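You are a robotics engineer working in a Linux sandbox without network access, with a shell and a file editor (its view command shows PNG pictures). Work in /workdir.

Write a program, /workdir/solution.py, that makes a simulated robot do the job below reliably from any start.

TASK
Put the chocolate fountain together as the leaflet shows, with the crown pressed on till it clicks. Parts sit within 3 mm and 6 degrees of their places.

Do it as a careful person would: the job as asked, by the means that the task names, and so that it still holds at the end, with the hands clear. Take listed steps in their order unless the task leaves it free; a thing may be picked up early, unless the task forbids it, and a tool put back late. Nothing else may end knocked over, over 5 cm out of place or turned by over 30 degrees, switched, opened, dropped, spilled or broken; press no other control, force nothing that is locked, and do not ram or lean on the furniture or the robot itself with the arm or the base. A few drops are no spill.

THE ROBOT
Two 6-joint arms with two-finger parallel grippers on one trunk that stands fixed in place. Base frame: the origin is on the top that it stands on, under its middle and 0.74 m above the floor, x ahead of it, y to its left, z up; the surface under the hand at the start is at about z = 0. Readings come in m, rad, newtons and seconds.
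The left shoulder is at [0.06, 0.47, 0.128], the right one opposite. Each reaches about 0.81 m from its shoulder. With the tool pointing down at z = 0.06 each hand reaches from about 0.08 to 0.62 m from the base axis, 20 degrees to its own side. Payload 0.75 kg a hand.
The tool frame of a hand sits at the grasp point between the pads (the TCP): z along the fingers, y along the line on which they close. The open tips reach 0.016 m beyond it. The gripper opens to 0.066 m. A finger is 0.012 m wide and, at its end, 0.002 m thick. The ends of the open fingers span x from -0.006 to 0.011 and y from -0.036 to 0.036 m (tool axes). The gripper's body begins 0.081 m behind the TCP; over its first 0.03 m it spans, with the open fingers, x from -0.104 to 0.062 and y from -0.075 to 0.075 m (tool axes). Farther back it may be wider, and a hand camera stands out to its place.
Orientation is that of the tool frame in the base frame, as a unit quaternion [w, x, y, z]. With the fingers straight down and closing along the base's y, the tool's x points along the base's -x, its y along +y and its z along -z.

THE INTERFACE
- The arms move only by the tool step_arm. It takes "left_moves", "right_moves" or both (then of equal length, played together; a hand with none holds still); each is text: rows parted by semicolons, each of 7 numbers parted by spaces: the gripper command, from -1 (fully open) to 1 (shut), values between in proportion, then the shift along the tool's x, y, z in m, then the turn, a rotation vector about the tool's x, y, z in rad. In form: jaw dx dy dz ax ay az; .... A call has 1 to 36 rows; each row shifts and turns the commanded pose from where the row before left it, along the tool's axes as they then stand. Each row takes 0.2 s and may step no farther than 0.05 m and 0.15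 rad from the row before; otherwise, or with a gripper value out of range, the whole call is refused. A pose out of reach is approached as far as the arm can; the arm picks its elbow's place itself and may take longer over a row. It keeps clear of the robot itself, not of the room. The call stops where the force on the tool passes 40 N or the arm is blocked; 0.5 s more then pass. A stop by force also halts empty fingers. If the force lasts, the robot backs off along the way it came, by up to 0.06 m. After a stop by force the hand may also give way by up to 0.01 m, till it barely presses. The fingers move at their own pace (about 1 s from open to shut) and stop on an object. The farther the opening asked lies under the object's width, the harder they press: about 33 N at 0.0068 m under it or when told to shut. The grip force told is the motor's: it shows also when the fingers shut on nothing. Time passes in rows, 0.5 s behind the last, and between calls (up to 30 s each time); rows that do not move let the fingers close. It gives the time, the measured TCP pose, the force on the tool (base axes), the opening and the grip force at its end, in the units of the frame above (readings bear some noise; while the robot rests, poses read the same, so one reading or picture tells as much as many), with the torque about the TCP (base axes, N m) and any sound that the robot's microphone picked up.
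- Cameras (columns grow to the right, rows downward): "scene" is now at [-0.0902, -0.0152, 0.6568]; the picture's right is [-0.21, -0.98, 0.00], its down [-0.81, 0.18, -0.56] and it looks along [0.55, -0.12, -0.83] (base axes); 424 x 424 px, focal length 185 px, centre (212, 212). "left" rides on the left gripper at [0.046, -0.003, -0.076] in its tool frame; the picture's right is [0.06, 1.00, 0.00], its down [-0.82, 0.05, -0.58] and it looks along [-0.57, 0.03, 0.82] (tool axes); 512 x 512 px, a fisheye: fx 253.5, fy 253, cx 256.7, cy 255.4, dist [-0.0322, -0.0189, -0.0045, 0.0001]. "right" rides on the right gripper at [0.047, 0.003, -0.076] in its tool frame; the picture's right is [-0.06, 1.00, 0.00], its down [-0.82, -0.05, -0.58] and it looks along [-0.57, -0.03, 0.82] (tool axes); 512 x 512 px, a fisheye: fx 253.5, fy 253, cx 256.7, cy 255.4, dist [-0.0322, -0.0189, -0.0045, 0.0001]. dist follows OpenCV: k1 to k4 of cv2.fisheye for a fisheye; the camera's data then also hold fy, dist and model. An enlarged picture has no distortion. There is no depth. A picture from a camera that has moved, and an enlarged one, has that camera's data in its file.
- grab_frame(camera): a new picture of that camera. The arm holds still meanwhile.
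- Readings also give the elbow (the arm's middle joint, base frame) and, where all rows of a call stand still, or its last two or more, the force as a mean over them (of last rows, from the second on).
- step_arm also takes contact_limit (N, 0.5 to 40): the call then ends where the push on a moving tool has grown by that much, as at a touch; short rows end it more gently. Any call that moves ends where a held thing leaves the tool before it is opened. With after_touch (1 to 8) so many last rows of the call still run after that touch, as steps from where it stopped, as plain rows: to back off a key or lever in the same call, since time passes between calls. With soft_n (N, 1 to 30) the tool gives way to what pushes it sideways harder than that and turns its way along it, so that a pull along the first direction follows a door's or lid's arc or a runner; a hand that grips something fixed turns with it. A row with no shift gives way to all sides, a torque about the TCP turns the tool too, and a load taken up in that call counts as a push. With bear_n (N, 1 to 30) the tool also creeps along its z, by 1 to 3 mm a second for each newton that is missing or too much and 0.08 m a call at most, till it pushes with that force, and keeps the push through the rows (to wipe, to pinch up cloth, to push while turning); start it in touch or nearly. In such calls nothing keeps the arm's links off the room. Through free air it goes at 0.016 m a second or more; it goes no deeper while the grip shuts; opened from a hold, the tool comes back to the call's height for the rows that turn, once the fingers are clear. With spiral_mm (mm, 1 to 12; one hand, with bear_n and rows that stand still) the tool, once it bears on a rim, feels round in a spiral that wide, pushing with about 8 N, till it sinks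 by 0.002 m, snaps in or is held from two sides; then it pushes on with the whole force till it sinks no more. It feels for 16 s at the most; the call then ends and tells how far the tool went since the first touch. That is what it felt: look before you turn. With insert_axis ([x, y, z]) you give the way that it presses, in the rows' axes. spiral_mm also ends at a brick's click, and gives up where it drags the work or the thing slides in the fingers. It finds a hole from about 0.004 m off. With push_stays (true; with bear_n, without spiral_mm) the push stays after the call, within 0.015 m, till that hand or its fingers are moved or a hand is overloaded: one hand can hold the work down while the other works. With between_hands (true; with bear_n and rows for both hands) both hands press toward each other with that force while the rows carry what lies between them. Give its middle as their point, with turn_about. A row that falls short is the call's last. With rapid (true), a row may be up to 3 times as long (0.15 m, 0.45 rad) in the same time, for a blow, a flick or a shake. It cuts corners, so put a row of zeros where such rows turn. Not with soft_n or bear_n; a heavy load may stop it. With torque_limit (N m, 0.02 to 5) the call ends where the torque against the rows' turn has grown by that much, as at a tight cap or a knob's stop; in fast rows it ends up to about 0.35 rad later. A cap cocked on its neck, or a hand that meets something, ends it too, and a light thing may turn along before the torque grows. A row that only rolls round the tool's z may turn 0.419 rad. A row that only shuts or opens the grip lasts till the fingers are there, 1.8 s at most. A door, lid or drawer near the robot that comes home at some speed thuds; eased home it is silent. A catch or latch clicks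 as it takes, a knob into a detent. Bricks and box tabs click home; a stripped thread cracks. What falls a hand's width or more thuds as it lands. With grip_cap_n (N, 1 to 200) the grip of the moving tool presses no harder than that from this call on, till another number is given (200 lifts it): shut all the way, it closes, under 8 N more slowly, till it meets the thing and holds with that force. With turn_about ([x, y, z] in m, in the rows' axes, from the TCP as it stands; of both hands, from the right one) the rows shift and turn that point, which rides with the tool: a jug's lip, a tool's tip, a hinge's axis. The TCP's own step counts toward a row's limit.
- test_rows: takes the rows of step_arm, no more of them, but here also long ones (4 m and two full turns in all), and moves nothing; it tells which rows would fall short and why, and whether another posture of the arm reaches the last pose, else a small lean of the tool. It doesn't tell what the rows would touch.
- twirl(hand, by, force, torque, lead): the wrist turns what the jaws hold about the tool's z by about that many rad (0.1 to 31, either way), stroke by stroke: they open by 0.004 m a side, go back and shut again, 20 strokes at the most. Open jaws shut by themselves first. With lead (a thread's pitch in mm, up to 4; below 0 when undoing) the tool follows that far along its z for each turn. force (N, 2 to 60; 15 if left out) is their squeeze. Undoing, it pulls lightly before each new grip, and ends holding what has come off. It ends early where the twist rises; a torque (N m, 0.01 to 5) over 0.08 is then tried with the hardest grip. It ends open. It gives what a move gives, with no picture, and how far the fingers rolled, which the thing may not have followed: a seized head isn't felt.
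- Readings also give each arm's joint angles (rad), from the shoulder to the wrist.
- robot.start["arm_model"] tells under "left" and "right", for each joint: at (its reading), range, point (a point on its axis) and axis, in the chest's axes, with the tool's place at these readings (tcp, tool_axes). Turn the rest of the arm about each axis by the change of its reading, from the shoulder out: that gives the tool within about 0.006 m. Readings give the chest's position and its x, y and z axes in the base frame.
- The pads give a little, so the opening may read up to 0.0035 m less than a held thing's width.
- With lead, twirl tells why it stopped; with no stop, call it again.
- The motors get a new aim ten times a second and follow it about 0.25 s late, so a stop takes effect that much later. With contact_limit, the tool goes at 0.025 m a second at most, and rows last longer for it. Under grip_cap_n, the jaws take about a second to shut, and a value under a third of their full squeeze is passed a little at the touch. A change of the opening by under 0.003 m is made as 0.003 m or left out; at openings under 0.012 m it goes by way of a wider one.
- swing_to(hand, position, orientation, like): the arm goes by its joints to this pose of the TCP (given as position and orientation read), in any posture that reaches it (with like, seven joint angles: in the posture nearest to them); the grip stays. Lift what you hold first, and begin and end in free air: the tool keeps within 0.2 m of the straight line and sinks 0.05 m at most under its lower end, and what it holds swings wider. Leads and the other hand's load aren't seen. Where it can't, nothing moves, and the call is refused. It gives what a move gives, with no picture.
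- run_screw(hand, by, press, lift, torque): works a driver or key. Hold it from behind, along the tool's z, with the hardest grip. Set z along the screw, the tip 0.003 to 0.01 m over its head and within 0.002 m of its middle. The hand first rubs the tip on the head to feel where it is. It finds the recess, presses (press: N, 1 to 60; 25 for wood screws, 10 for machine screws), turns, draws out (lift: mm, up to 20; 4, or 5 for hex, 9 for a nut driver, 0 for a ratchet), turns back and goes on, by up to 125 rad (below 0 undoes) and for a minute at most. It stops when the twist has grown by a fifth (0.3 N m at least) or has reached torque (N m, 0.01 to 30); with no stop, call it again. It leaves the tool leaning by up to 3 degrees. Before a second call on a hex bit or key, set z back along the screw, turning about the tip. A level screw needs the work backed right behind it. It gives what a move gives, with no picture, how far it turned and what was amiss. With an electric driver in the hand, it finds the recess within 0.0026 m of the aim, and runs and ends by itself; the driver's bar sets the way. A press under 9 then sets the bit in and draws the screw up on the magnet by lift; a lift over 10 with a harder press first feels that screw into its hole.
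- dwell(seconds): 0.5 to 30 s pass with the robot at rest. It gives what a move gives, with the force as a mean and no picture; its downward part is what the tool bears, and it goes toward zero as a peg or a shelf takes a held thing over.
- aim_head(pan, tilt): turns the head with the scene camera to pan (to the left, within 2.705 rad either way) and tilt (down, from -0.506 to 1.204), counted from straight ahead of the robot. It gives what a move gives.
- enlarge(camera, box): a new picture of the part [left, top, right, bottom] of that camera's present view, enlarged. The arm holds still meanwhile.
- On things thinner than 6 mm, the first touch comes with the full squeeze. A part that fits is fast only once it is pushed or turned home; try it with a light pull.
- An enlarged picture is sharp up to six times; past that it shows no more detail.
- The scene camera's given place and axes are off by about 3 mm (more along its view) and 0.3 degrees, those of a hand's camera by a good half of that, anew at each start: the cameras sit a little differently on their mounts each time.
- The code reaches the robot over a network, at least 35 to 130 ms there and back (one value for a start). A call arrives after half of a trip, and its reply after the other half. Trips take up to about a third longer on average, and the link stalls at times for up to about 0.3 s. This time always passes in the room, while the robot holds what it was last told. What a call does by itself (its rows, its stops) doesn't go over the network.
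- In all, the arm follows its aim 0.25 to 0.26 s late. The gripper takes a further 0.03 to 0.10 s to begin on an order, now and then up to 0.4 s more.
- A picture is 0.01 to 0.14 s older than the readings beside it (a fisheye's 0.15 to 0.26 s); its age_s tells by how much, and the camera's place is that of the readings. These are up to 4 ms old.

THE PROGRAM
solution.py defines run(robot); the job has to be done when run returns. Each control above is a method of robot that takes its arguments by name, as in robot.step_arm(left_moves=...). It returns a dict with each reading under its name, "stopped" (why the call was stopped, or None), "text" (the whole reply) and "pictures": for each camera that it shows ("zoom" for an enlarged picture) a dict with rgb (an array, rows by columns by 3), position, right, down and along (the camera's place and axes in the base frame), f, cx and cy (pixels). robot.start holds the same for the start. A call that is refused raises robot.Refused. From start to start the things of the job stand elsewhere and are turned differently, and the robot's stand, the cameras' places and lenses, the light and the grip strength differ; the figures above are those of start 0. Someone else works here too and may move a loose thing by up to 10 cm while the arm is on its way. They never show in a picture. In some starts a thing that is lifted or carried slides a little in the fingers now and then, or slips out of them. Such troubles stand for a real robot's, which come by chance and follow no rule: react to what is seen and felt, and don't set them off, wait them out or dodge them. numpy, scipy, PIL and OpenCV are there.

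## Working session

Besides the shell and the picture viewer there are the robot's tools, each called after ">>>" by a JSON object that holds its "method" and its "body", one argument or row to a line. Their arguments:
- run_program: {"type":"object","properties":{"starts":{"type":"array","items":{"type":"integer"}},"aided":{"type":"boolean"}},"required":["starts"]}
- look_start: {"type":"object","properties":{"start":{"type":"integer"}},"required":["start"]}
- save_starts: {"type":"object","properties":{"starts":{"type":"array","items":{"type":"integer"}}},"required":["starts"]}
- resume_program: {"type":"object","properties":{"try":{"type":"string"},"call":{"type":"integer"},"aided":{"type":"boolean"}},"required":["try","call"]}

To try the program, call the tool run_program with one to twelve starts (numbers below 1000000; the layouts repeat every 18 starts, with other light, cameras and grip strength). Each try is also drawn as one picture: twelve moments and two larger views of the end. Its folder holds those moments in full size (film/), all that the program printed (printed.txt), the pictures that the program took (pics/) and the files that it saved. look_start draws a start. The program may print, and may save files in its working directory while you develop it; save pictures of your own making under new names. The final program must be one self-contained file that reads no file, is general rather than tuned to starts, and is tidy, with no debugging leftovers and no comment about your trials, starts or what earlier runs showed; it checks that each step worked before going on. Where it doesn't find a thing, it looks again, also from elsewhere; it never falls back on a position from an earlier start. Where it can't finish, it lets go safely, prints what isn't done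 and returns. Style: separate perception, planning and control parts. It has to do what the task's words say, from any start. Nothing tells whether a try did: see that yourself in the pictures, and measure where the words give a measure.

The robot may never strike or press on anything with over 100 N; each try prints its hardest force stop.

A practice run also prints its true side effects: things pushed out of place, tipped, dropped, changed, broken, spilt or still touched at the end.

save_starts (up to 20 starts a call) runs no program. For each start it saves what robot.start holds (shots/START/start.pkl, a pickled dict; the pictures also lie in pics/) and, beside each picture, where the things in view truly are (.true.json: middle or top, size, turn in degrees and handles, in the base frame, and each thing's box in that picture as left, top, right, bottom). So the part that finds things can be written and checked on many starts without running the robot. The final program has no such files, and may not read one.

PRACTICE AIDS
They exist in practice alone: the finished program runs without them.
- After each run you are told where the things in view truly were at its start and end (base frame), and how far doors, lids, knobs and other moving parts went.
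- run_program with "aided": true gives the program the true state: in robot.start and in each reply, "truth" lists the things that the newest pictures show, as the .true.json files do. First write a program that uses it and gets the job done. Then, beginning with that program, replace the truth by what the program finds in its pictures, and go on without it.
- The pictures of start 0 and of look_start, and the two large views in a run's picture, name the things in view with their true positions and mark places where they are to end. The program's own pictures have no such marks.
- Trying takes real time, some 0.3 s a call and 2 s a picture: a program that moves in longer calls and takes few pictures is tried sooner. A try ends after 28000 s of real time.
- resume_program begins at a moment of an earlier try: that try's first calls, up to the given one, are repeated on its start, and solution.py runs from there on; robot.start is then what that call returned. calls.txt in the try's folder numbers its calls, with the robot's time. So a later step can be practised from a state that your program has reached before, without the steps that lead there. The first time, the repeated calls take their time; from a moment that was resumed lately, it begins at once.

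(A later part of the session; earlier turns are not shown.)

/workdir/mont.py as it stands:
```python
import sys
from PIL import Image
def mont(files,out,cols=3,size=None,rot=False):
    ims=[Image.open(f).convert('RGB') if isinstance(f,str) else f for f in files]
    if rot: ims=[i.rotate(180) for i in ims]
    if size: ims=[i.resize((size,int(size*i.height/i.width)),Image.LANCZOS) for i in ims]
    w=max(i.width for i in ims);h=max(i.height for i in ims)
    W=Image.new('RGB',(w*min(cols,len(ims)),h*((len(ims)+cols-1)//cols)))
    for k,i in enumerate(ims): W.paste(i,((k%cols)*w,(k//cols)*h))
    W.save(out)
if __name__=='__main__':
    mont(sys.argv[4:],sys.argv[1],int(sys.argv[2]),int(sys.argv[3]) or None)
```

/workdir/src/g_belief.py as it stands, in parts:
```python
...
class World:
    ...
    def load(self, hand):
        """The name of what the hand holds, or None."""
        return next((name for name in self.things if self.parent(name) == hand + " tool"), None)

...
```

```bash
cd /workdir && awk -F'[][]' '$2>=411 && $2<=462' runs/012_start0/trace.txt | cut -c1-200; awk -F'[][]' '$2>=626 && $2<=640' runs/012_start0/trace.txt | cut -c1-200
```

```text
[411]       fit left small tier  sup 0.61 len 2345 share 0.86 surprise 2.2 scale 5.1 [ 0.28 -0.22 -0.34 -0.3  -0.   -0.01]
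[411]       fit left tower  sup 0.46 len 235 share 0.09 surprise 1.3 scale 4.9 [ 0.06 -0.13 -0.01  0.02  0.    0.01]
[411]       fit left middle tier  sup 0.64 len 190 share 0.08 surprise 1.1 scale 4.9 [-0.01 -0.04 -0.16 -0.    0.02 -0.  ]
[411] RESULT small tier [ 0.2  -0.19  1.13] lean 0.3 [0.179, 0.214] [0.236, -0.081, 0.197] 0
[411] == fetch crown Grasp(hand='left', tips=8, width=54, tilt=0.6108652381980153, fetch=np.float64(0.5235987755982988), fit=np.float64(4.537856055185257)) t 798
[412]     move right 1 dq [-83.47 -12.03  -9.46  -3.    41.86  -3.66] miss [-0.76  0.01 -0.07  0.14 -0.19 -0.37] [-0.21 -2.61  0.7 ] F [-1.9, 0.0, -1.4]
[413]     jaw left 0.066 0.066 0.0
[414]     move left 1 dq [ 10.1  -23.1   59.68  -3.38   7.26 -69.03] miss [ 0.25 -0.62 -0.29 -0.16 -0.21  0.31] [ 0.35 -2.1   2.24] F [-0.2, 2.1, 0.9]
[415]       fit left crown  sup 0.57 len 2980 share 1.00 surprise 2.4 scale 5.8 [-3.2   0.87 -1.08  0.3  -0.62  0.42]
[416]     move left 2 dq [  5.05   5.66   6.     5.19 -10.54  -3.99] miss [ 0.3   0.39 -0.26 -0.01  0.07  0.16] [ 0.92 -0.26 -0.15] F [1.2, -0.1, -0.3]
[417]       fit left crown  sup 0.52 len 3470 share 1.00 surprise 1.0 scale 6.7 [ 0.06  0.16 -0.72  0.05 -0.16  0.02]
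[417]       fit left crown LEAP sup 0.52 len 3470 share 1.00 surprise 0.9 scale 6.7 [ 0.05  0.16 -0.72  0.05 -0.16  0.03]
[418]     move left 2 dq [ 5.38  5.22  3.62  6.52 -9.33 -3.97] miss [-1.22 -1.35 -0.79 -1.3   2.02  0.94] [-2.36 -3.21  7.09] F [-0.7, -1.5, 3.2]
[419]     move left 1 dq [ 1.28  1.3   0.76  1.26 -2.02 -0.83] miss [-1.27 -1.31 -0.74 -1.25  2.02  0.83] [-2.47 -3.05  6.92] F [-1.1, -1.2, 3.8]
[420]     move left 1 dq [ 1.55  2.01  0.    0.4  -1.32 -1.21] miss [-1.53 -2.02  0.04 -0.37  1.29  1.19] [-2.53 -2.69  6.78] F [-1.5, -1.6, 2.7]
[421]     move left 1 dq [ 1.51  1.98  0.    0.42 -1.33 -1.17] miss [-1.5  -2.    0.02 -0.42  1.32  1.17] [-2.53 -2.6   6.78] F [-1.3, -1.0, 3.2]
[422]     move left 1 dq [ 1.5   1.98  0.    0.44 -1.34 -1.17] miss [-1.52 -1.9  -0.04 -0.49  1.41  1.18] [-2.63 -2.51  6.69] F [-0.9, -1.6, 3.7]
[423]       fit left crown  sup 0.49 len 3320 share 1.00 surprise 0.8 scale 6.8 [ 0.44 -0.1  -0.6  -0.01 -0.03  0.02]
[423]       fit left crown LEAP sup 0.49 len 3325 share 1.00 surprise 0.7 scale 6.8 [ 0.45 -0.1  -0.61 -0.01 -0.03 -0.  ]
[424]     move left 1 dq [ 1.39  2.12  0.    0.49 -1.38 -1.6 ] miss [-1.56 -1.97  0.22 -0.25  1.11  1.18] [-2.75 -2.19  6.09] F [-1.3, -0.8, 3.3]
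[425]     move left 1 dq [ 1.47  1.77  0.    0.51 -1.32 -1.06] miss [-1.47 -1.74  0.01 -0.49  1.3   1.04] [-2.74 -2.22  6.  ] F [-1.6, -0.7, 2.4]
[426]     move left 1 dq [ 1.47  1.73  0.    0.5  -1.31 -1.03] miss [-1.46 -1.75  0.02 -0.5   1.3   1.04] [-2.74 -2.12  6.  ] F [-1.2, -0.8, 3.1]
[427]     move left 1 dq [ 1.46  1.74  0.    0.52 -1.32 -1.03] miss [-1.45 -1.75  0.02 -0.51  1.31  1.03] [-2.74 -2.03  6.  ] F [-1.4, 0.3, 2.4]
[428]     move left 1 dq [ 1.44  1.74  0.    0.53 -1.33 -1.03] miss [-1.43 -1.73  0.02 -0.51  1.3   1.  ] [-2.73 -1.93  5.9 ] F [-1.4, -0.1, 4.3]
[429]     jaw left 0 0.0529 32.6
[430]     move left 2 dq [ 0.06 -8.65 -3.44 -4.48  9.17  9.09] miss [-0.27  0.31 -0.73  0.91  0.97 -0.33] [ 3.14 -2.01  4.21] F [0.4, 1.4, 2.0]
[431]       fit left crown  sup 0.67 len 1735 share 0.91 surprise 1.0 scale 3.9 [ 0.71  1.73  1.    1.5   1.26 -0.01]
[431]     hold [-0.47  0.49  6.17] [-1.53  0.49  1.07] gap 0.0529
[431] == carry crown  t 823
[433]     move left 2 dq [   8.     46.39 -105.81  -60.62   13.97  157.83] miss [-0.35  4.61 -2.96  2.4  -1.03 -5.86] [ 12.63 -16.71 -27.86] F [0.6, -1.4, 7.1]
[434]       fit left crown  sup 0.58 len 1565 share 0.89 surprise 0.7 scale 3.9 [-0.79 -0.69  0.06 -1.98  2.11 -0.  ]
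[434]     hold [-0.29  0.47  6.  ] [-1.01  3.3   0.71] gap 0.0529
[435]     jaw right 0.066 0.066 0.0
[436]     move right 2 dq [117.7   39.15 -19.29 -40.64   8.14  94.89] miss [ 0.48  0.39 -0.04 -0.19 -0.17  0.66] [-2.76  2.48 -1.76] F [-0.8, 1.9, 0.0]
[436] == insert crown  t 868
[437]       fit left crown  sup 0.57 len 1605 share 0.89 surprise 0.3 scale 3.9 [-0.08 -0.09  0.02 -0.14  0.12 -0.  ]
[437]       fit left small tier  sup 0.25 len 875 share 0.49 surprise 3.6 scale 3.5 [ 5.74 -5.51  2.43 -0.42  0.2   0.1 ]
[437]       fit left tower  sup 0.18 len 660 share 0.44 surprise 3.5 scale 3.1 [-8.5  -1.5  -1.95 -0.02  0.21  0.18]
[437]       fit left basin  sup 0.65 len 595 share 0.46 surprise 0.7 scale 2.7 [-0.02  0.91  1.24  0.03  0.   -0.02]
[437]       fit left auger  sup 0.11 len 320 share 0.27 surprise 1.0 scale 3.3 [-0.47  0.15  0.45  0.2  -0.23 -0.03]
[437]       fit left middle tier  sup 0.08 len 90 share 0.07 surprise 0.3 scale 3.3 [-0.15  0.03  0.01 -0.01 -0.09 -0.  ]
[437]       fit left large tier  sup 0.11 len 75 share 0.07 surprise 0.1 scale 2.9 [ 0.   -0.02 -0.01  0.01 -0.01  0.  ]
[437]     hold [-0.25  0.45  6.06] [-0.96  3.47  0.67] gap 0.0529
[438]       fit scene small tier  sup 0.07 len 835 share 0.58 surprise 0.3 scale 2.4 [-0.02  0.01 -0.01 -0.01 -0.01  0.  ]
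[438]       fit scene tower  sup 0.01 len 360 share 0.21 surprise 0.0 scale 2.2 [ 0.  0.  0. -0. -0. -0.]
[438]       fit scene basin  sup 0.48 len 215 share 0.23 surprise 0.9 scale 2.0 [-0.02 -0.02  0.06  0.01  0.01 -0.  ]
[438]       fit scene middle tier  sup 0.12 len 165 share 0.11 surprise 0.0 scale 2.2 [-0. -0. -0. -0.  0. -0.]
[438]       fit scene auger  sup 0.11 len 150 share 0.10 surprise 0.1 scale 2.2 [-0.  0.  0. -0. -0.  0.]
[438]       fit scene large tier  sup 0.35 len 135 share 0.11 surprise 0.0 scale 2.1 [ 0. -0. -0. -0. -0. -0.]
[439]       fit right small tier  sup 0.08 len 1390 share 0.82 surprise 1.0 scale 3.9 [ 0.6  -0.32  2.08  0.   -0.16 -0.02]
[439]       fit right tower  sup 0.10 len 745 share 0.47 surprise 1.2 scale 3.8 [-0.82  2.01 -2.15  0.14 -0.05 -0.07]
[439]       fit right crown  sup 0.58 len 695 share 0.61 surprise 1.5 scale 4.0 [ 2.74 -1.34  2.01  0.21  0.29 -0.09]
[439]       fit right auger  sup 0.32 len 120 share 0.07 surprise 0.5 scale 3.9 [-0.19  0.06 -0.05 -0.03 -0.07  0.03]
[439]   OBS crown off [ 11.7  -15.82   9.9    5.07   1.72   5.62] sd [0.59 0.72 0.45 0.25 0.28 0.75]
[440]     move left 2 dq [ 0.92 -7.78  9.05 -4.31 -4.04  8.23] miss [-0.23  4.69 -2.67  2.13 -0.02 -5.13] [ 11.56 -14.1  -31.61] F [2.7, -8.1, 5.7]
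[441]     move left 2 dq [ 0.21 -4.69  2.66 -2.11  0.03  5.12] miss [-0.07  4.51 -2.36  1.66  0.67 -4.84] [ 10.13 -11.48 -32.48] F [4.8, -8.9, 4.7]
[442]     move left 2 dq [ 0.07 -4.51  2.36 -1.66 -0.67  4.84] miss [-0.02  3.75 -0.92  1.2  -0.39 -3.9 ] [  9.24 -10.78 -32.18] F [2.4, -5.7, 1.6]
[443]     move left 2 dq [ 0.01 -3.75  0.92 -1.19  0.39  3.9 ] miss [ 0.01  3.06 -0.66  0.67  0.14 -3.37] [  6.16  -7.87 -27.17] F [0.0, 0.4, -2.0]
[444]     move left 1 dq [ 0.17 -2.67  0.   -1.15  0.52  4.16] miss [ 0.06  2.3  -0.66  0.05  0.28 -3.01] [  3.65  -6.08 -18.99] F [2.3, -3.9, 0.8]
[445]       fit left crown  sup 0.61 len 1800 share 0.90 surprise 3.2 scale 4.6 [-0.44 -0.98  1.01 -1.99  0.41  0.  ]
[445]       fit left small tier  sup 0.53 len 865 share 0.52 surprise 3.5 scale 3.8 [ 0.6  -2.87 -1.36  0.27 -0.12  0.17]
[445]       fit left tower  sup 0.70 len 640 share 0.52 surprise 0.7 scale 3.5 [ 0.19 -0.17  0.28 -0.03 -0.05  0.02]
[445]       fit left basin  sup 0.84 len 385 share 0.32 surprise 1.5 scale 3.0 [-0.51 -0.34 -0.05 -0.13  0.18  0.07]
[445]       fit left auger  sup 0.09 len 225 share 0.21 surprise 0.2 scale 3.5 [-0.01  0.01  0.03  0.    0.01  0.  ]
[445]     hold [-0.59  0.1   5.02] [ 0.25  4.79 -0.17] gap 0.0529
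[446]       fit scene small tier  sup 0.20 len 825 share 0.59 surprise 0.2 scale 2.4 [ 0.01 -0.01  0.01 -0.01  0.01 -0.  ]
[446]       fit scene crown  sup 0.17 len 380 share 0.28 surprise 0.8 scale 2.6 [ 0.03 -0.06 -0.14 -0.02 -0.01  0.  ]
[446]       fit scene tower  sup 0.22 len 350 share 0.21 surprise 0.1 scale 2.2 [ 0.  0.  0.  0. -0. -0.]
[446]       fit scene basin  sup 0.46 len 285 share 0.31 surprise 1.0 scale 2.0 [-0.02 -0.02  0.07  0.01  0.01 -0.  ]
[446]       fit scene large tier  sup 0.16 len 205 share 0.17 surprise 0.2 scale 2.1 [ 0.01 -0.   -0.01 -0.01 -0.   -0.  ]
[446]       fit scene middle tier  sup 0.19 len 155 share 0.11 surprise 0.2 scale 2.2 [ 0.   -0.01 -0.01 -0.    0.   -0.  ]
[446]       fit scene auger  sup 0.30 len 120 share 0.08 surprise 0.1 scale 2.2 [-0.  0.  0. -0. -0.  0.]
[447]       fit right small tier  none 
[447]       fit right tower  none 
[447]       fit right crown  sup 0.38 len 755 share 0.60 surprise 3.4 scale 4.4 [ 1.77  0.15 -0.61 -0.28  0.19 -0.03]
[447]       fit right auger  sup 0.23 len 140 share 0.12 surprise 0.5 scale 4.0 [-0.1   0.02  0.01  0.    0.   -0.  ]
[447]   OBS crown off [ 2.17 -3.01 22.03  3.47  3.79  1.48] sd [0.23 0.2  0.23 0.19 0.2  0.75]
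[448]     move left 1 dq [-0.27 -3.64  3.53  0.   -3.23  4.49] miss [-0.16  1.61 -0.51  0.7   0.35 -2.48] [  2.29  -3.98 -14.03] F [-2.2, 3.6, -3.3]
[449]     move left 1 dq [ 0.26 -1.32  0.   -0.93  0.16  2.91] miss [ 0.01  1.01 -0.14  0.42 -0.24 -1.91] [ 3.18 -3.11 -9.17] F [1.0, -4.1, 0.2]
[450]     move left 1 dq [ 0.   -0.93  0.   -0.46  0.37  1.98] miss [-0.01  0.3  -0.29  0.13  0.24 -1.34] [ 0.49 -0.47 -1.68] F [-0.8, 2.1, -4.1]
[451]     move left 1 dq [ 0.   -0.16  0.   -0.1   0.    1.35] miss [-0.06  0.1  -0.34  0.29  0.08 -1.25] [ 0.42 -0.36  0.77] F [-1.5, 2.8, -4.1]
[452]       fit left crown  sup 0.56 len 1880 share 0.90 surprise 1.2 scale 4.8 [-0.71 -0.45  0.39 -0.13  0.07  0.  ]
[452]       fit left tower  sup 0.69 len 830 share 0.95 surprise 1.0 scale 3.6 [ 0.62 -0.18 -0.23  0.04  0.    0.02]
[452]       fit left auger  sup 0.10 len 410 share 0.61 surprise 1.1 scale 3.6 [-0.07 -0.05  0.03  0.02 -0.03 -0.03]
[452]       fit left small tier  sup 0.48 len 330 share 0.34 surprise 1.5 scale 3.9 [-0.11  0.13 -0.24  0.13  0.09  0.02]
[452]       fit left basin  sup 0.72 len 60 share 0.07 surprise 2.0 scale 3.1 [-0.72 -0.24 -0.   -0.08  0.22 -0.05]
[452]     hold [-0.38  0.21  5.32] [ 0.35  4.9  -0.25] gap 0.0529
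[453]       fit scene small tier  sup 0.21 len 805 share 0.62 surprise 0.3 scale 2.4 [ 0.01 -0.02  0.   -0.    0.01 -0.  ]
[453]       fit scene tower  sup 0.17 len 470 share 0.35 surprise 0.2 scale 2.2 [ 0.  0. -0.  0. -0. -0.]
[453]       fit scene crown  sup 0.21 len 305 share 0.22 surprise 0.7 scale 2.7 [ 0.23  0.15 -0.14  0.02  0.01 -0.01]
[453]       fit scene basin  sup 0.45 len 280 share 0.33 surprise 1.0 scale 2.0 [-0.02 -0.02  0.07  0.01  0.01 -0.  ]
[453]       fit scene auger  sup 0.39 len 225 share 0.19 surprise 0.6 scale 2.2 [-0.    0.    0.   -0.01 -0.01 -0.  ]
[453]       fit scene large tier  sup 0.19 len 135 share 0.16 surprise 0.2 scale 2.1 [ 0.01 -0.   -0.01 -0.   -0.   -0.  ]
[453]       fit scene middle tier  sup 0.24 len 120 share 0.10 surprise 0.3 scale 2.2 [ 0.   -0.01 -0.01 -0.01  0.   -0.  ]
[454]       fit right tower  none 
[454]       fit right crown  sup 0.70 len 745 share 0.60 surprise 3.5 scale 4.3 [ 1.06  0.94 -1.15 -0.3  -0.11 -0.03]
[454]       fit right auger  sup 0.28 len 200 share 0.34 surprise 1.4 scale 3.9 [-0.24  0.22  0.17  0.02  0.02 -0.  ]
[454]       fit right small tier  sup 0.22 len 150 share 0.42 surprise 0.6 scale 4.0 [-0.   -0.19 -0.07 -0.06  0.01  0.  ]
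[454]   OBS crown off [ 0.69 -1.69 40.75  0.22  0.57 -0.8 ] sd [0.23 0.19 0.21 0.17 0.18 0.75]
[455]     move left 1 dq [ 0.21  0.    0.   -0.65  0.67  2.13] miss [-0.02 -0.24  0.15  0.05 -0.19 -0.76] [-0.15  0.35  1.62] F [-1.0, 4.4, -4.4]
[456]     move left 1 dq [ 0.    0.    0.35  0.   -0.25  0.61] miss [ 0.05  0.08 -0.38 -0.06  0.33 -0.57] [0.06 0.26 1.23] F [-2.2, 5.7, -5.1]
[456]   LOWER from [-0.13  0.41 41.3   0.24  0.4  -2.04]
[457]     move left 1 dq [-0.5  -1.99  6.22  0.77 -5.04  0.  ] miss [ 0.01 -0.36  0.78  0.38 -0.65 -0.12] [ 1.33  0.9  -1.14] F [3.0, -6.7, 1.6]
[458]     move left 1 dq [ 0.18  0.    2.73 -1.46 -1.78  2.5 ] miss [ 0.06 -0.04  0.52  0.1  -0.02 -0.43] [ 0.45  1.21 -3.4 ] F [1.2, -1.1, -1.9]
[458]   LOWERED crown 11.0 True [ 0.32  1.47  7.62  0.57  0.4  -0.86]
[459]       fit left crown  sup 0.53 len 1795 share 0.88 surprise 0.8 scale 4.7 [-0.4  -0.27  0.29  0.08 -0.02 -0.  ]
[459]       fit left crown LEAP sup 0.53 len 1790 share 0.88 surprise 0.1 scale 4.7 [-0.47 -0.31  0.34  0.08 -0.01 -0.  ]
[459]       fit left small tier  sup 0.63 len 1100 share 0.60 surprise 2.5 scale 3.9 [ 0.38 -2.4  -1.04 -0.11 -0.05 -0.04]
[459]       fit left basin  sup 0.85 len 355 share 0.27 surprise 0.3 scale 3.2 [ 0.02 -0.04  0.08 -0.01 -0.02  0.  ]
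[459]       fit left tower  sup 0.65 len 175 share 0.11 surprise 0.4 scale 3.6 [ 0.08 -0.08  0.09  0.    0.    0.  ]
[459]       fit left auger  sup 0.18 len 100 share 0.07 surprise 0.8 scale 3.7 [-0.14  0.13  0.23  0.03  0.04  0.01]
[459]     hold [-0.22  0.15  5.54] [ 0.4   4.81 -0.28] gap 0.0529
[460]       fit scene small tier  sup 0.23 len 725 share 0.48 surprise 0.6 scale 2.4 [ 0.03 -0.01  0.04 -0.01  0.02 -0.  ]
[460]       fit scene crown  sup 0.26 len 550 share 0.41 surprise 1.9 scale 2.6 [ 0.58  0.22 -0.57  0.04 -0.03  0.03]
[460]       fit scene basin  sup 0.35 len 370 share 0.29 surprise 1.0 scale 2.0 [-0.02 -0.03  0.08  0.01  0.01 -0.  ]
[460]       fit scene large tier  sup 0.13 len 275 share 0.17 surprise 0.2 scale 2.1 [ 0.   -0.   -0.01 -0.01 -0.   -0.  ]
[460]       fit scene tower  sup 0.18 len 180 share 0.09 surprise 0.1 scale 2.2 [ 0.  0.  0.  0. -0. -0.]
[460]       fit scene middle tier  sup 0.18 len 170 share 0.11 surprise 0.2 scale 2.2 [-0.   -0.01 -0.01 -0.    0.   -0.  ]
[460]       fit scene auger  sup 0.29 len 100 share 0.06 surprise 0.1 scale 2.2 [ 0.  0. -0. -0. -0. -0.]
[461]       fit right small tier  none 
[461]       fit right crown  sup 0.23 len 740 share 0.59 surprise 4.1 scale 4.4 [ 1.35  0.93 -0.18 -0.05  0.06 -0.01]
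[461]       fit right tower  sup 0.29 len 420 share 0.25 surprise 2.3 scale 4.0 [-0.72  0.6  -0.21  0.12  0.11  0.  ]
[461]   OBS crown off [ 0.66  2.8   8.63  0.55  0.32 -0.65] sd [0.37 0.27 0.35 0.21 0.21 0.75]
[462]     move left 1 dq [ 0.    0.    0.   -0.69 -0.63  1.01] miss [ 0.01 -0.26  0.33  0.15 -0.4  -0.37] [0.64 0.4  0.78] F [4.5, -8.7, 3.7]
[626]     move left 1 dq [-0.08  0.34  0.    2.96  0.   -4.64] miss [ 0.09  0.29  0.09 -2.63 -0.29  4.46] [-4.55  0.73 -4.51] F [1.2, -2.4, -4.7]
[627]     jaw left 0 0.0165 33.3
[628]     move left 2 dq [  0.04  -7.78  -3.22 -12.73   6.55  15.51] miss [ 0.21  0.56 -0.34  1.39  1.22  0.23] [3.22 4.55 0.69] F [-2.2, 2.9, -1.9]
[629]       fit left guide  sup 0.67 len 1225 share 0.69 surprise 0.7 scale 4.9 [-0.55  1.51  0.5   2.    0.21 -0.01]
[629]     hold [-6.01  0.5  -1.76] [-0.27 -1.69  0.19] gap 0.0165
[629] == carry guide  t 1236
[631]     move left 2 dq [ -24.76   40.08 -101.74  -60.79   39.65  106.57] miss [-0.02  5.58 -6.47  7.02  2.26 -7.39] [ 28.56  -8.3  -20.91] F [-2.7, 10.1, 3.0]
[632]       fit left guide  sup 0.66 len 1210 share 0.71 surprise 1.1 scale 4.7 [-1.72 -0.31  0.2  -0.98  4.45 -0.  ]
[632]     hold [-6.41  0.6  -1.65] [ 0.02  2.85 -0.01] gap 0.0163
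[633]     jaw right 0.066 0.066 0.0
[634]     move right 2 dq [116.09  28.08  -7.45 -40.54  -3.49  83.77] miss [ 0.55 -0.4   0.74 -0.57  0.    0.79] [-1.47 -2.   -0.71] F [0.1, -1.4, -1.5]
[634] == insert guide  t 1288
[635]       fit left crown  sup 0.09 len 1730 share 0.77 surprise 0.7 scale 5.0 [ 1.18 -0.61 -0.71  0.05  0.07  0.05]
[635]       fit left guide  sup 0.66 len 1270 share 0.71 surprise 0.4 scale 4.9 [-0.11 -0.05  0.01 -0.08  0.28 -0.  ]
[635]       fit left basin  sup 0.51 len 505 share 0.44 surprise 0.7 scale 3.0 [ 0.24  0.41  1.45 -0.04 -0.02 -0.01]
[635]       fit left small tier  sup 0.15 len 470 share 0.35 surprise 0.5 scale 4.1 [-0.04  0.1  -0.29 -0.12 -0.05 -0.01]
[635]       fit left auger  sup 0.16 len 430 share 0.54 surprise 1.6 scale 3.7 [-0.69  0.07  0.79  0.38 -0.26 -0.  ]
[635]       fit left tower  sup 0.15 len 200 share 0.20 surprise 1.9 scale 3.6 [ 0.1  -0.02 -0.24  0.    0.56 -0.05]
[635]     hold [-6.4   0.57 -1.59] [ 0.04  3.13 -0.03] gap 0.0163
[636]       fit scene crown  sup 0.05 len 1125 share 0.85 surprise 0.2 scale 2.6 [ 0.02  0.    0.    0.01  0.01 -0.  ]
[636]       fit scene small tier  sup 0.07 len 815 share 0.66 surprise 0.1 scale 2.4 [-0.  0. -0. -0.  0.  0.]
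[636]       fit scene basin  sup 0.59 len 450 share 0.58 surprise 0.7 scale 2.0 [-0.01 -0.01  0.03  0.    0.01 -0.  ]
[636]       fit scene guide  sup 0.57 len 250 share 0.26 surprise 1.0 scale 2.6 [-1.32  0.39  0.47 -0.07 -0.12 -0.01]
[636]       fit scene auger  sup 0.24 len 270 share 0.29 surprise 0.2 scale 2.3 [ 0. -0.  0.  0.  0.  0.]
[636]       fit scene tower  sup 0.07 len 140 share 0.13 surprise 0.0 scale 2.2 [ 0.  0.  0.  0. -0. -0.]
[636]       fit scene middle tier  sup 0.23 len 100 share 0.12 surprise 0.0 scale 2.2 [-0. -0. -0. -0.  0. -0.]
[636]       fit scene large tier  sup 0.22 len 65 share 0.14 surprise 0.1 scale 2.1 [ 0. -0. -0. -0. -0. -0.]
[637]       fit right crown  sup 0.08 len 1350 share 0.89 surprise 1.4 scale 4.6 [ 1.89  1.62  1.    0.24  0.22 -0.14]
[637]       fit right guide  sup 0.51 len 1220 share 0.74 surprise 1.1 scale 4.1 [-0.05  1.59  0.84  0.2   0.39 -0.04]
[637]       fit right small tier  sup 0.04 len 895 share 0.72 surprise 0.4 scale 4.4 [ 0.37 -0.05 -0.14 -0.03 -0.02  0.04]
[637]       fit right tower  sup 0.20 len 180 share 0.17 surprise 0.2 scale 4.2 [ 0.09  0.02  0.1  -0.01  0.01 -0.02]
[637]       fit right auger  sup 0.08 len 100 share 0.09 surprise 0.5 scale 4.3 [-0.35  0.01  0.36  0.04  0.02 -0.04]
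[637]   OBS guide off [31.46 -5.47 18.78  7.74 -1.38  8.92] sd [0.58 0.71 0.83 0.35 0.34 0.79]
[638]     move left 2 dq [  0.5  -10.53  15.91  -9.39 -10.67   9.74] miss [-0.28  4.16 -3.55  6.84  0.18 -7.44] [ 24.55  -9.4  -21.55] F [3.7, -7.9, 9.5]
[639]     move left 2 dq [ 0.29 -4.22  3.65 -6.86 -0.22  7.46] miss [-0.14  3.39 -2.34  5.92  0.11 -6.71] [ 21.68  -6.52 -21.62] F [0.9, -2.6, 3.3]
[640]     move left 2 dq [ 0.14 -3.39  2.35 -5.92 -0.11  6.71] miss [-0.15  3.16 -1.35  5.53  0.38 -5.97] [ 19.29  -4.34 -26.62] F [1.7, -2.4, 0.3]
```

```bash
cd /workdir && ls runs/012_start0/o_04[2-6]*; python mont.py pics/m.png 4 400 $(ls runs/012_start0/o_04[2-6]* | sed -n '2,13p')
```

```text
runs/012_start0/o_0423_left.jpg
runs/012_start0/o_0431_left.jpg
runs/012_start0/o_0434_left.jpg
runs/012_start0/o_0437_left.jpg
runs/012_start0/o_0438_scene.jpg
runs/012_start0/o_0439_right.jpg
runs/012_start0/o_0445_left.jpg
runs/012_start0/o_0446_scene.jpg
runs/012_start0/o_0447_right.jpg
runs/012_start0/o_0452_left.jpg
runs/012_start0/o_0453_scene.jpg
runs/012_start0/o_0454_right.jpg
runs/012_start0/o_0459_left.jpg
runs/012_start0/o_0460_scene.jpg
runs/012_start0/o_0461_right.jpg
runs/012_start0/o_0467_left.jpg
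runs/012_start0/o_0468_scene.jpg
runs/012_start0/o_0469_right.jpg
```

View /workdir/pics/m.png

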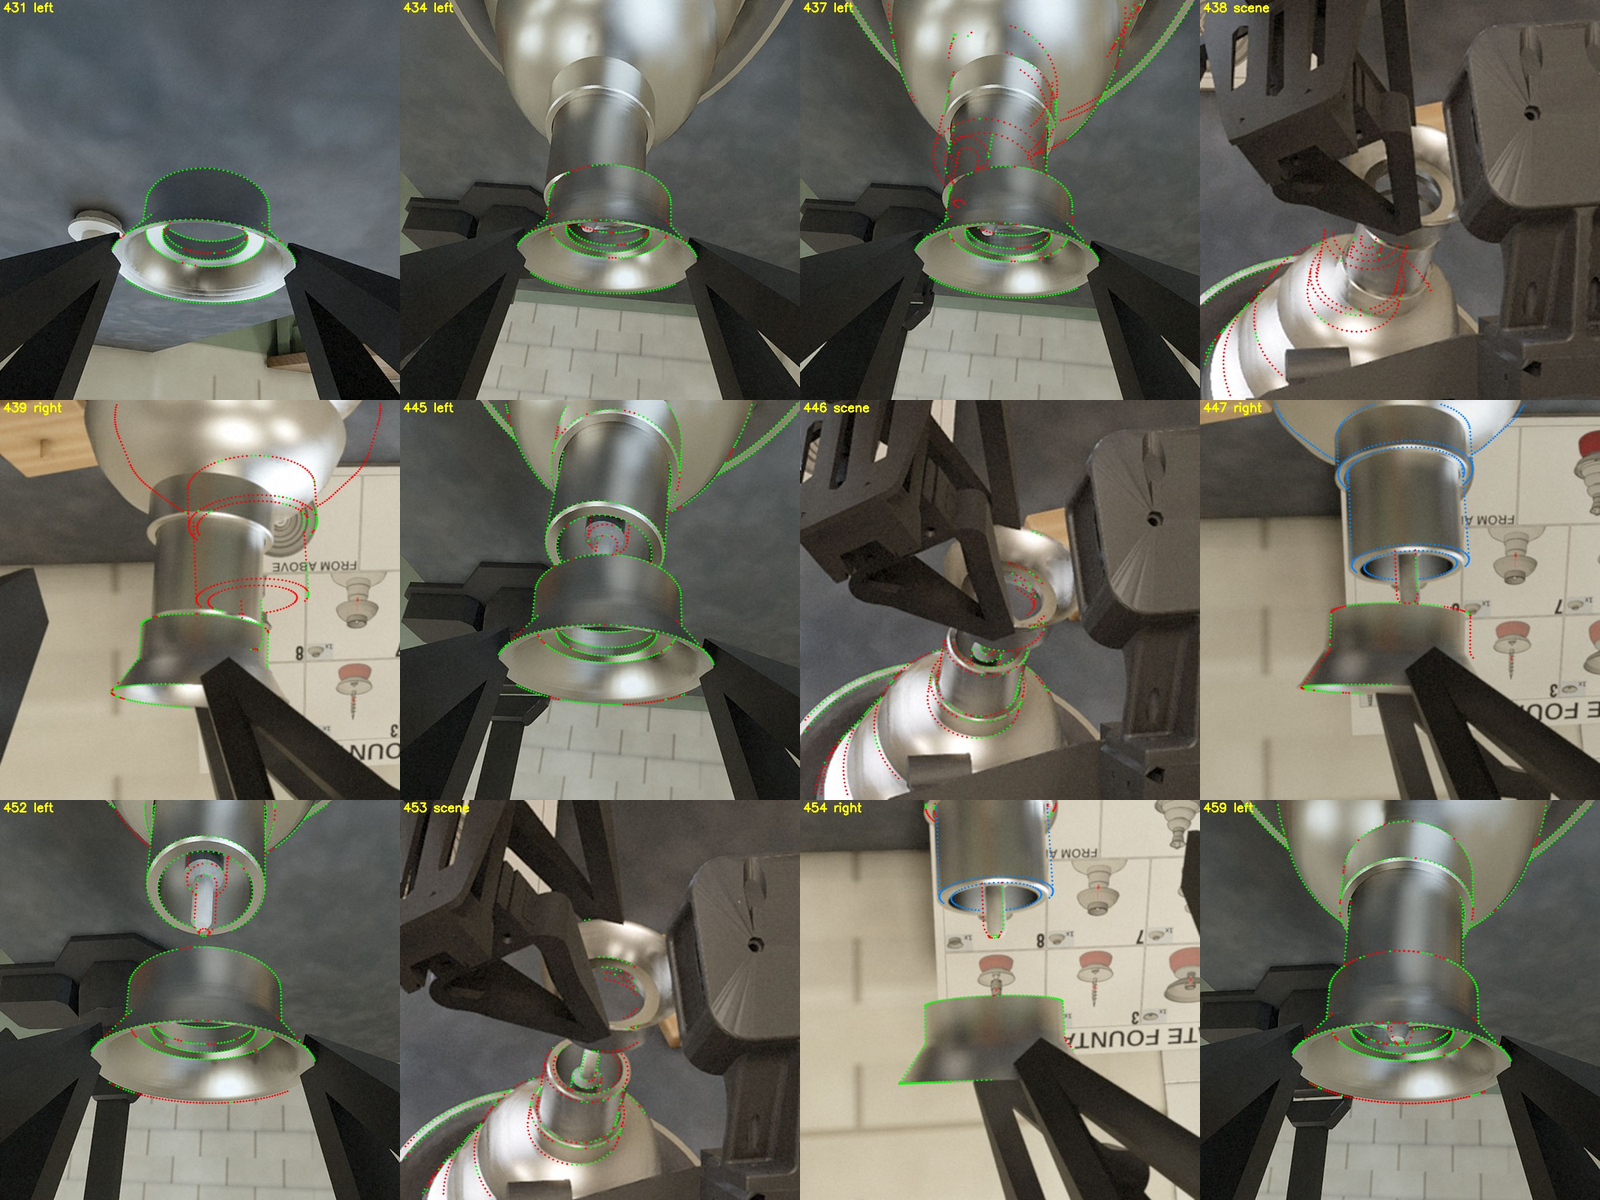

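```bash
cd /workdir && cat > dev/lg.py <<'E'
import pickle,sys
L=pickle.load(open(f'/workdir/runs/{sys.argv[1]}/log.pkl','rb'))
for e in L:
    if e['n'] in map(int,sys.argv[2:]): print(e['n'],e['call'],str(e['kw'])[:200]);print(e['reply']['text'][:1100]);print()
E
python dev/lg.py 012_start0 418 422; python dev/lg.py 012_start2 240; grep -n "miss" runs/012_start0/trace.txt | awk -F'[][]' '$2>=607 && $2<=627' | cut -c1-180
```

```text
418 step_arm {'left_moves': '-1.000000 -0.001177 0.002256 0.009025 -0.014783 -0.006682 -0.001119;-1.000000 0.000213 0.000154 0.006968 0.001840 -0.000230 -0.000153;-1.000000 0.000278 0.000340 0.005116 0.001105 0.00
time_s: 711.4
left_position: [0.2115, 0.351, 0.0332]
left_orientation: [0.286, -0.229, 0.927, 0.079]
left_ft_force: [-0.7, -1.5, 3.2]
left_torque: [0.14, 0.05, 0.01]
left_finger_gap: 0.066
left_grip_force: 0.0
left_joint angles: [1.276, -0.206, 0.0, 2.681, -0.74, 0.96, 2.286]
left_elbow: [0.059, 0.4729, 0.434]
left hand out of reach, approached as far as the arm can: row 6 (row 6: the arm would meet the robot's body; short by 0.005 m and 0.0 rad)
right_position: [0.2711, -0.5495, 0.3207]
right_orientation: [0.215, 0.173, 0.96, -0.038]
right_ft_force: [-0.5, 0.3, 0.0]
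right_torque: [-0.03, 0.08, 0.01]
right_finger_gap: 0.0534
right_grip_force: 0.1
right_joint angles: [-0.365, -0.677, 0.0, 1.901, 0.005, 1.48, -0.009]
right_elbow: [-0.0723, -0.4191, 0.3989]
left joints allow a turn about the tool's z of: [2.269, 0.0]
chest position: [0.0, 0.0, 0.128]
chest axes: [[1.0, 0.0, 0.0], [0.0, 1.0, 0.0], [0.0, 0.0, 1.0]]
head pan, tilt: [0.002, 1.052]

422 step_arm {'left_moves': '-1.000000 0.000296 0.000705 0.004037 -0.010886 -0.002312 -0.004792;-1.000000 0.000000 0.000000 0.000000 0.000000 0.000000 0.000000;-1.000000 0.000000 0.000000 0.000000 0.000000 0.00000
time_s: 714.5
left_position: [0.2114, 0.3515, 0.033]
left_orientation: [0.286, -0.229, 0.927, 0.08]
left_ft_force: [-0.9, -1.6, 3.7]
left_torque: [0.09, 0.06, 0.03]
left_finger_gap: 0.066
left_grip_force: 0.1
left_joint angles: [1.276, -0.206, 0.0, 2.683, -0.74, 0.96, 2.286]
left_elbow: [0.059, 0.4729, 0.434]
left hand out of reach, approached as far as the arm can: row 1 (row 1: the arm would meet the robot's body; short by 0.004 m and 0.017 rad)
right_position: [0.2712, -0.5495, 0.3207]
right_orientation: [0.215, 0.173, 0.96, -0.038]
right_ft_force: [-0.6, -0.4, 0.3]
right_torque: [-0.04, 0.05, 0.02]
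right_finger_gap: 0.0534
right_grip_force: 0.1
right_joint angles: [-0.365, -0.677, 0.0, 1.899, 0.005, 1.48, -0.009]
right_elbow: [-0.0723, -0.4191, 0.3989]
left joints allow a turn about the tool's z of: [2.269, 0.0]
chest position: [0.0, 0.0, 0.128]
chest axes: [[1.0, 0.0, 0.0], [0.0, 1.0, 0.0], [0.0, 0.0, 1.0]]
head pan, tilt: [0.002, 1.052]

240 step_arm {'right_moves': '1.000000 -0.018274 -0.001624 -0.022539 0.002425 0.006095 -0.005304;1.000000 -0.016363 0.001539 -0.018922 0.002099 0.002669 0.005012;1.000000 -0.014216 -0.002315 -0.016292 0.009764 -0.
time_s: 412.1
left_position: [0.2669, 0.5439, 0.3195]
left_orientation: [0.216, -0.172, 0.96, 0.036]
left_ft_force: [0.6, -0.8, 1.9]
left_torque: [0.01, 0.05, -0.06]
left_finger_gap: 0.0659
left_grip_force: 0.1
left_joint angles: [-0.342, -0.698, 0.0, 1.915, 0.0, 1.484, 0.01]
left_elbow: [-0.079, 0.4209, 0.3959]
right_position: [0.1995, -0.2189, 0.173]
right_orientation: [-0.029, 0.923, -0.161, -0.35]
right_ft_force: [-0.8, -1.1, -0.4]
right_torque: [-0.09, 0.0, -0.01]
right_finger_gap: 0.0
right_grip_force: 24.4
right_joint angles: [0.684, 0.01, 0.0, 1.915, 0.564, 1.672, -2.187]
right_elbow: [0.1081, -0.4299, 0.4271]
right joints allow a turn about the tool's z of: [5.236, -0.873]
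chest position: [-0.0, -0.0002, 0.128]
chest axes: [[1.0, 0.0, 0.0], [0.0, 1.0, 0.0], [0.0, 0.0, 1.0]]
head pan, tilt: [0.002, 1.051]
stopped in row 5 (right hand): the held thing left the tool; the commanded pose is now the measured one

1475:[608]     move left 1 dq [   4.77  -29.2    66.02   74.32   -4.01 -136.85] miss [-0.08 -4.31  1.23 -5.73  1.66  7.37] [-17.04   6.68   1.85] F [-0.4, -1.9, 2.5]
1477:[610]     move left 3 dq [  6.63  13.34   1.48  15.27 -13.62 -14.4 ] miss [ 0.56 -3.82  1.28 -7.95  0.16  9.79] [-15.86   4.3    1.07] F [2.8, -1.3, -3.0]
1478:[611]     move left 1 dq [-0.62  3.73 -1.35  7.7  -0.05 -9.54] miss [ 0.07 -2.97  0.55 -7.38  0.1   9.25] [-13.4   -0.53   1.72] F [1.7, -2.6, -1.2]
1479:[612]     move left 1 dq [ 0.    2.59  0.    8.26 -0.84 -9.52] miss [ 0.12 -1.88 -0.   -6.89 -0.05  8.75] [-10.51  -2.23   0.3 ] F [2.9, -1.2, -1.6]
1480:[613]     move left 1 dq [-0.07  1.85  0.    6.8   0.   -8.6 ] miss [-0.07 -1.22  0.06 -6.27 -0.03  8.11] [-10.61  -1.93  -2.25] F [2.0, -1.7, -1.8]
1481:[614]     move left 1 dq [ 0.    1.21  0.    6.47  0.02 -8.32] miss [-0.04 -0.13  0.06 -5.18 -0.46  6.87] [-9.25 -2.11 -5.84] F [4.1, -4.9, -0.5]
1483:[616]     move left 2 dq [  4.57   8.46  -0.23  15.5   -5.99 -16.  ] miss [ 0.32 -0.62  0.91 -7.58 -1.3   9.31] [-14.58   1.62  -8.72] F [2.4, -0.7, -0.7]
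1484:[617]     move left 1 dq [-0.36  0.53 -0.95  7.27  1.36 -9.01] miss [-0.04  0.35  0.   -6.8  -0.48  8.21] [-10.86  -0.48  -8.39] F [2.4, -0.7, -4.2]
1485:[618]     move left 1 dq [ 0.   -0.34  0.    6.84  0.53 -8.3 ] miss [-0.01 -0.59  0.08 -5.93 -0.32  7.  ] [-8.72 -0.56 -3.43] F [0.6, -0.4, 0.3]
1486:[619]     move left 1 dq [ 0.    0.58  0.    6.23  0.   -6.97] miss [-0.05  0.1  -0.01 -5.78 -0.09  6.96] [-8.89  0.51 -6.07] F [2.7, -1.8, -3.5]
1487:[620]     move left 1 dq [ 0.31 -0.24  0.    5.32  0.   -6.31] miss [-0.24 -0.67 -0.01 -5.07 -0.1   6.68] [-7.27 -1.51 -1.69] F [-0.6, -1.8, 2.2]
1489:[622]     move left 1 dq [ 0.    0.85  0.    5.39  0.46 -7.44] miss [-0.07  0.41  0.32 -3.87 -0.46  5.7 ] [-8.18  0.89 -7.39] F [1.7, -4.1, -1.8]
1490:[623]     move left 1 dq [ 0.17 -0.61  0.    4.66  0.   -5.93] miss [-0.01 -0.32 -0.06 -4.12  0.24  5.42] [-5.48  0.99 -2.14] F [-1.8, 1.6, 1.0]
1491:[624]     move left 1 dq [ 0.    0.34  0.    3.95 -0.18 -5.32] miss [ 0.08  0.55 -0.02 -3.23  0.07  5.01] [-5.18  1.82 -5.66] F [2.6, -2.7, -1.4]
1492:[625]     move left 1 dq [-0.11 -0.53  0.    3.18  0.   -5.04] miss [ 0.07 -0.34  0.   -2.95  0.    4.64] [-3.86  0.62 -1.29] F [0.2, -0.9, 0.4]
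1493:[626]     move left 1 dq [-0.08  0.34  0.    2.96  0.   -4.64] miss [ 0.09  0.29  0.09 -2.63 -0.29  4.46] [-4.55  0.73 -4.51] F [1.2, -2.4, -4.7]
```

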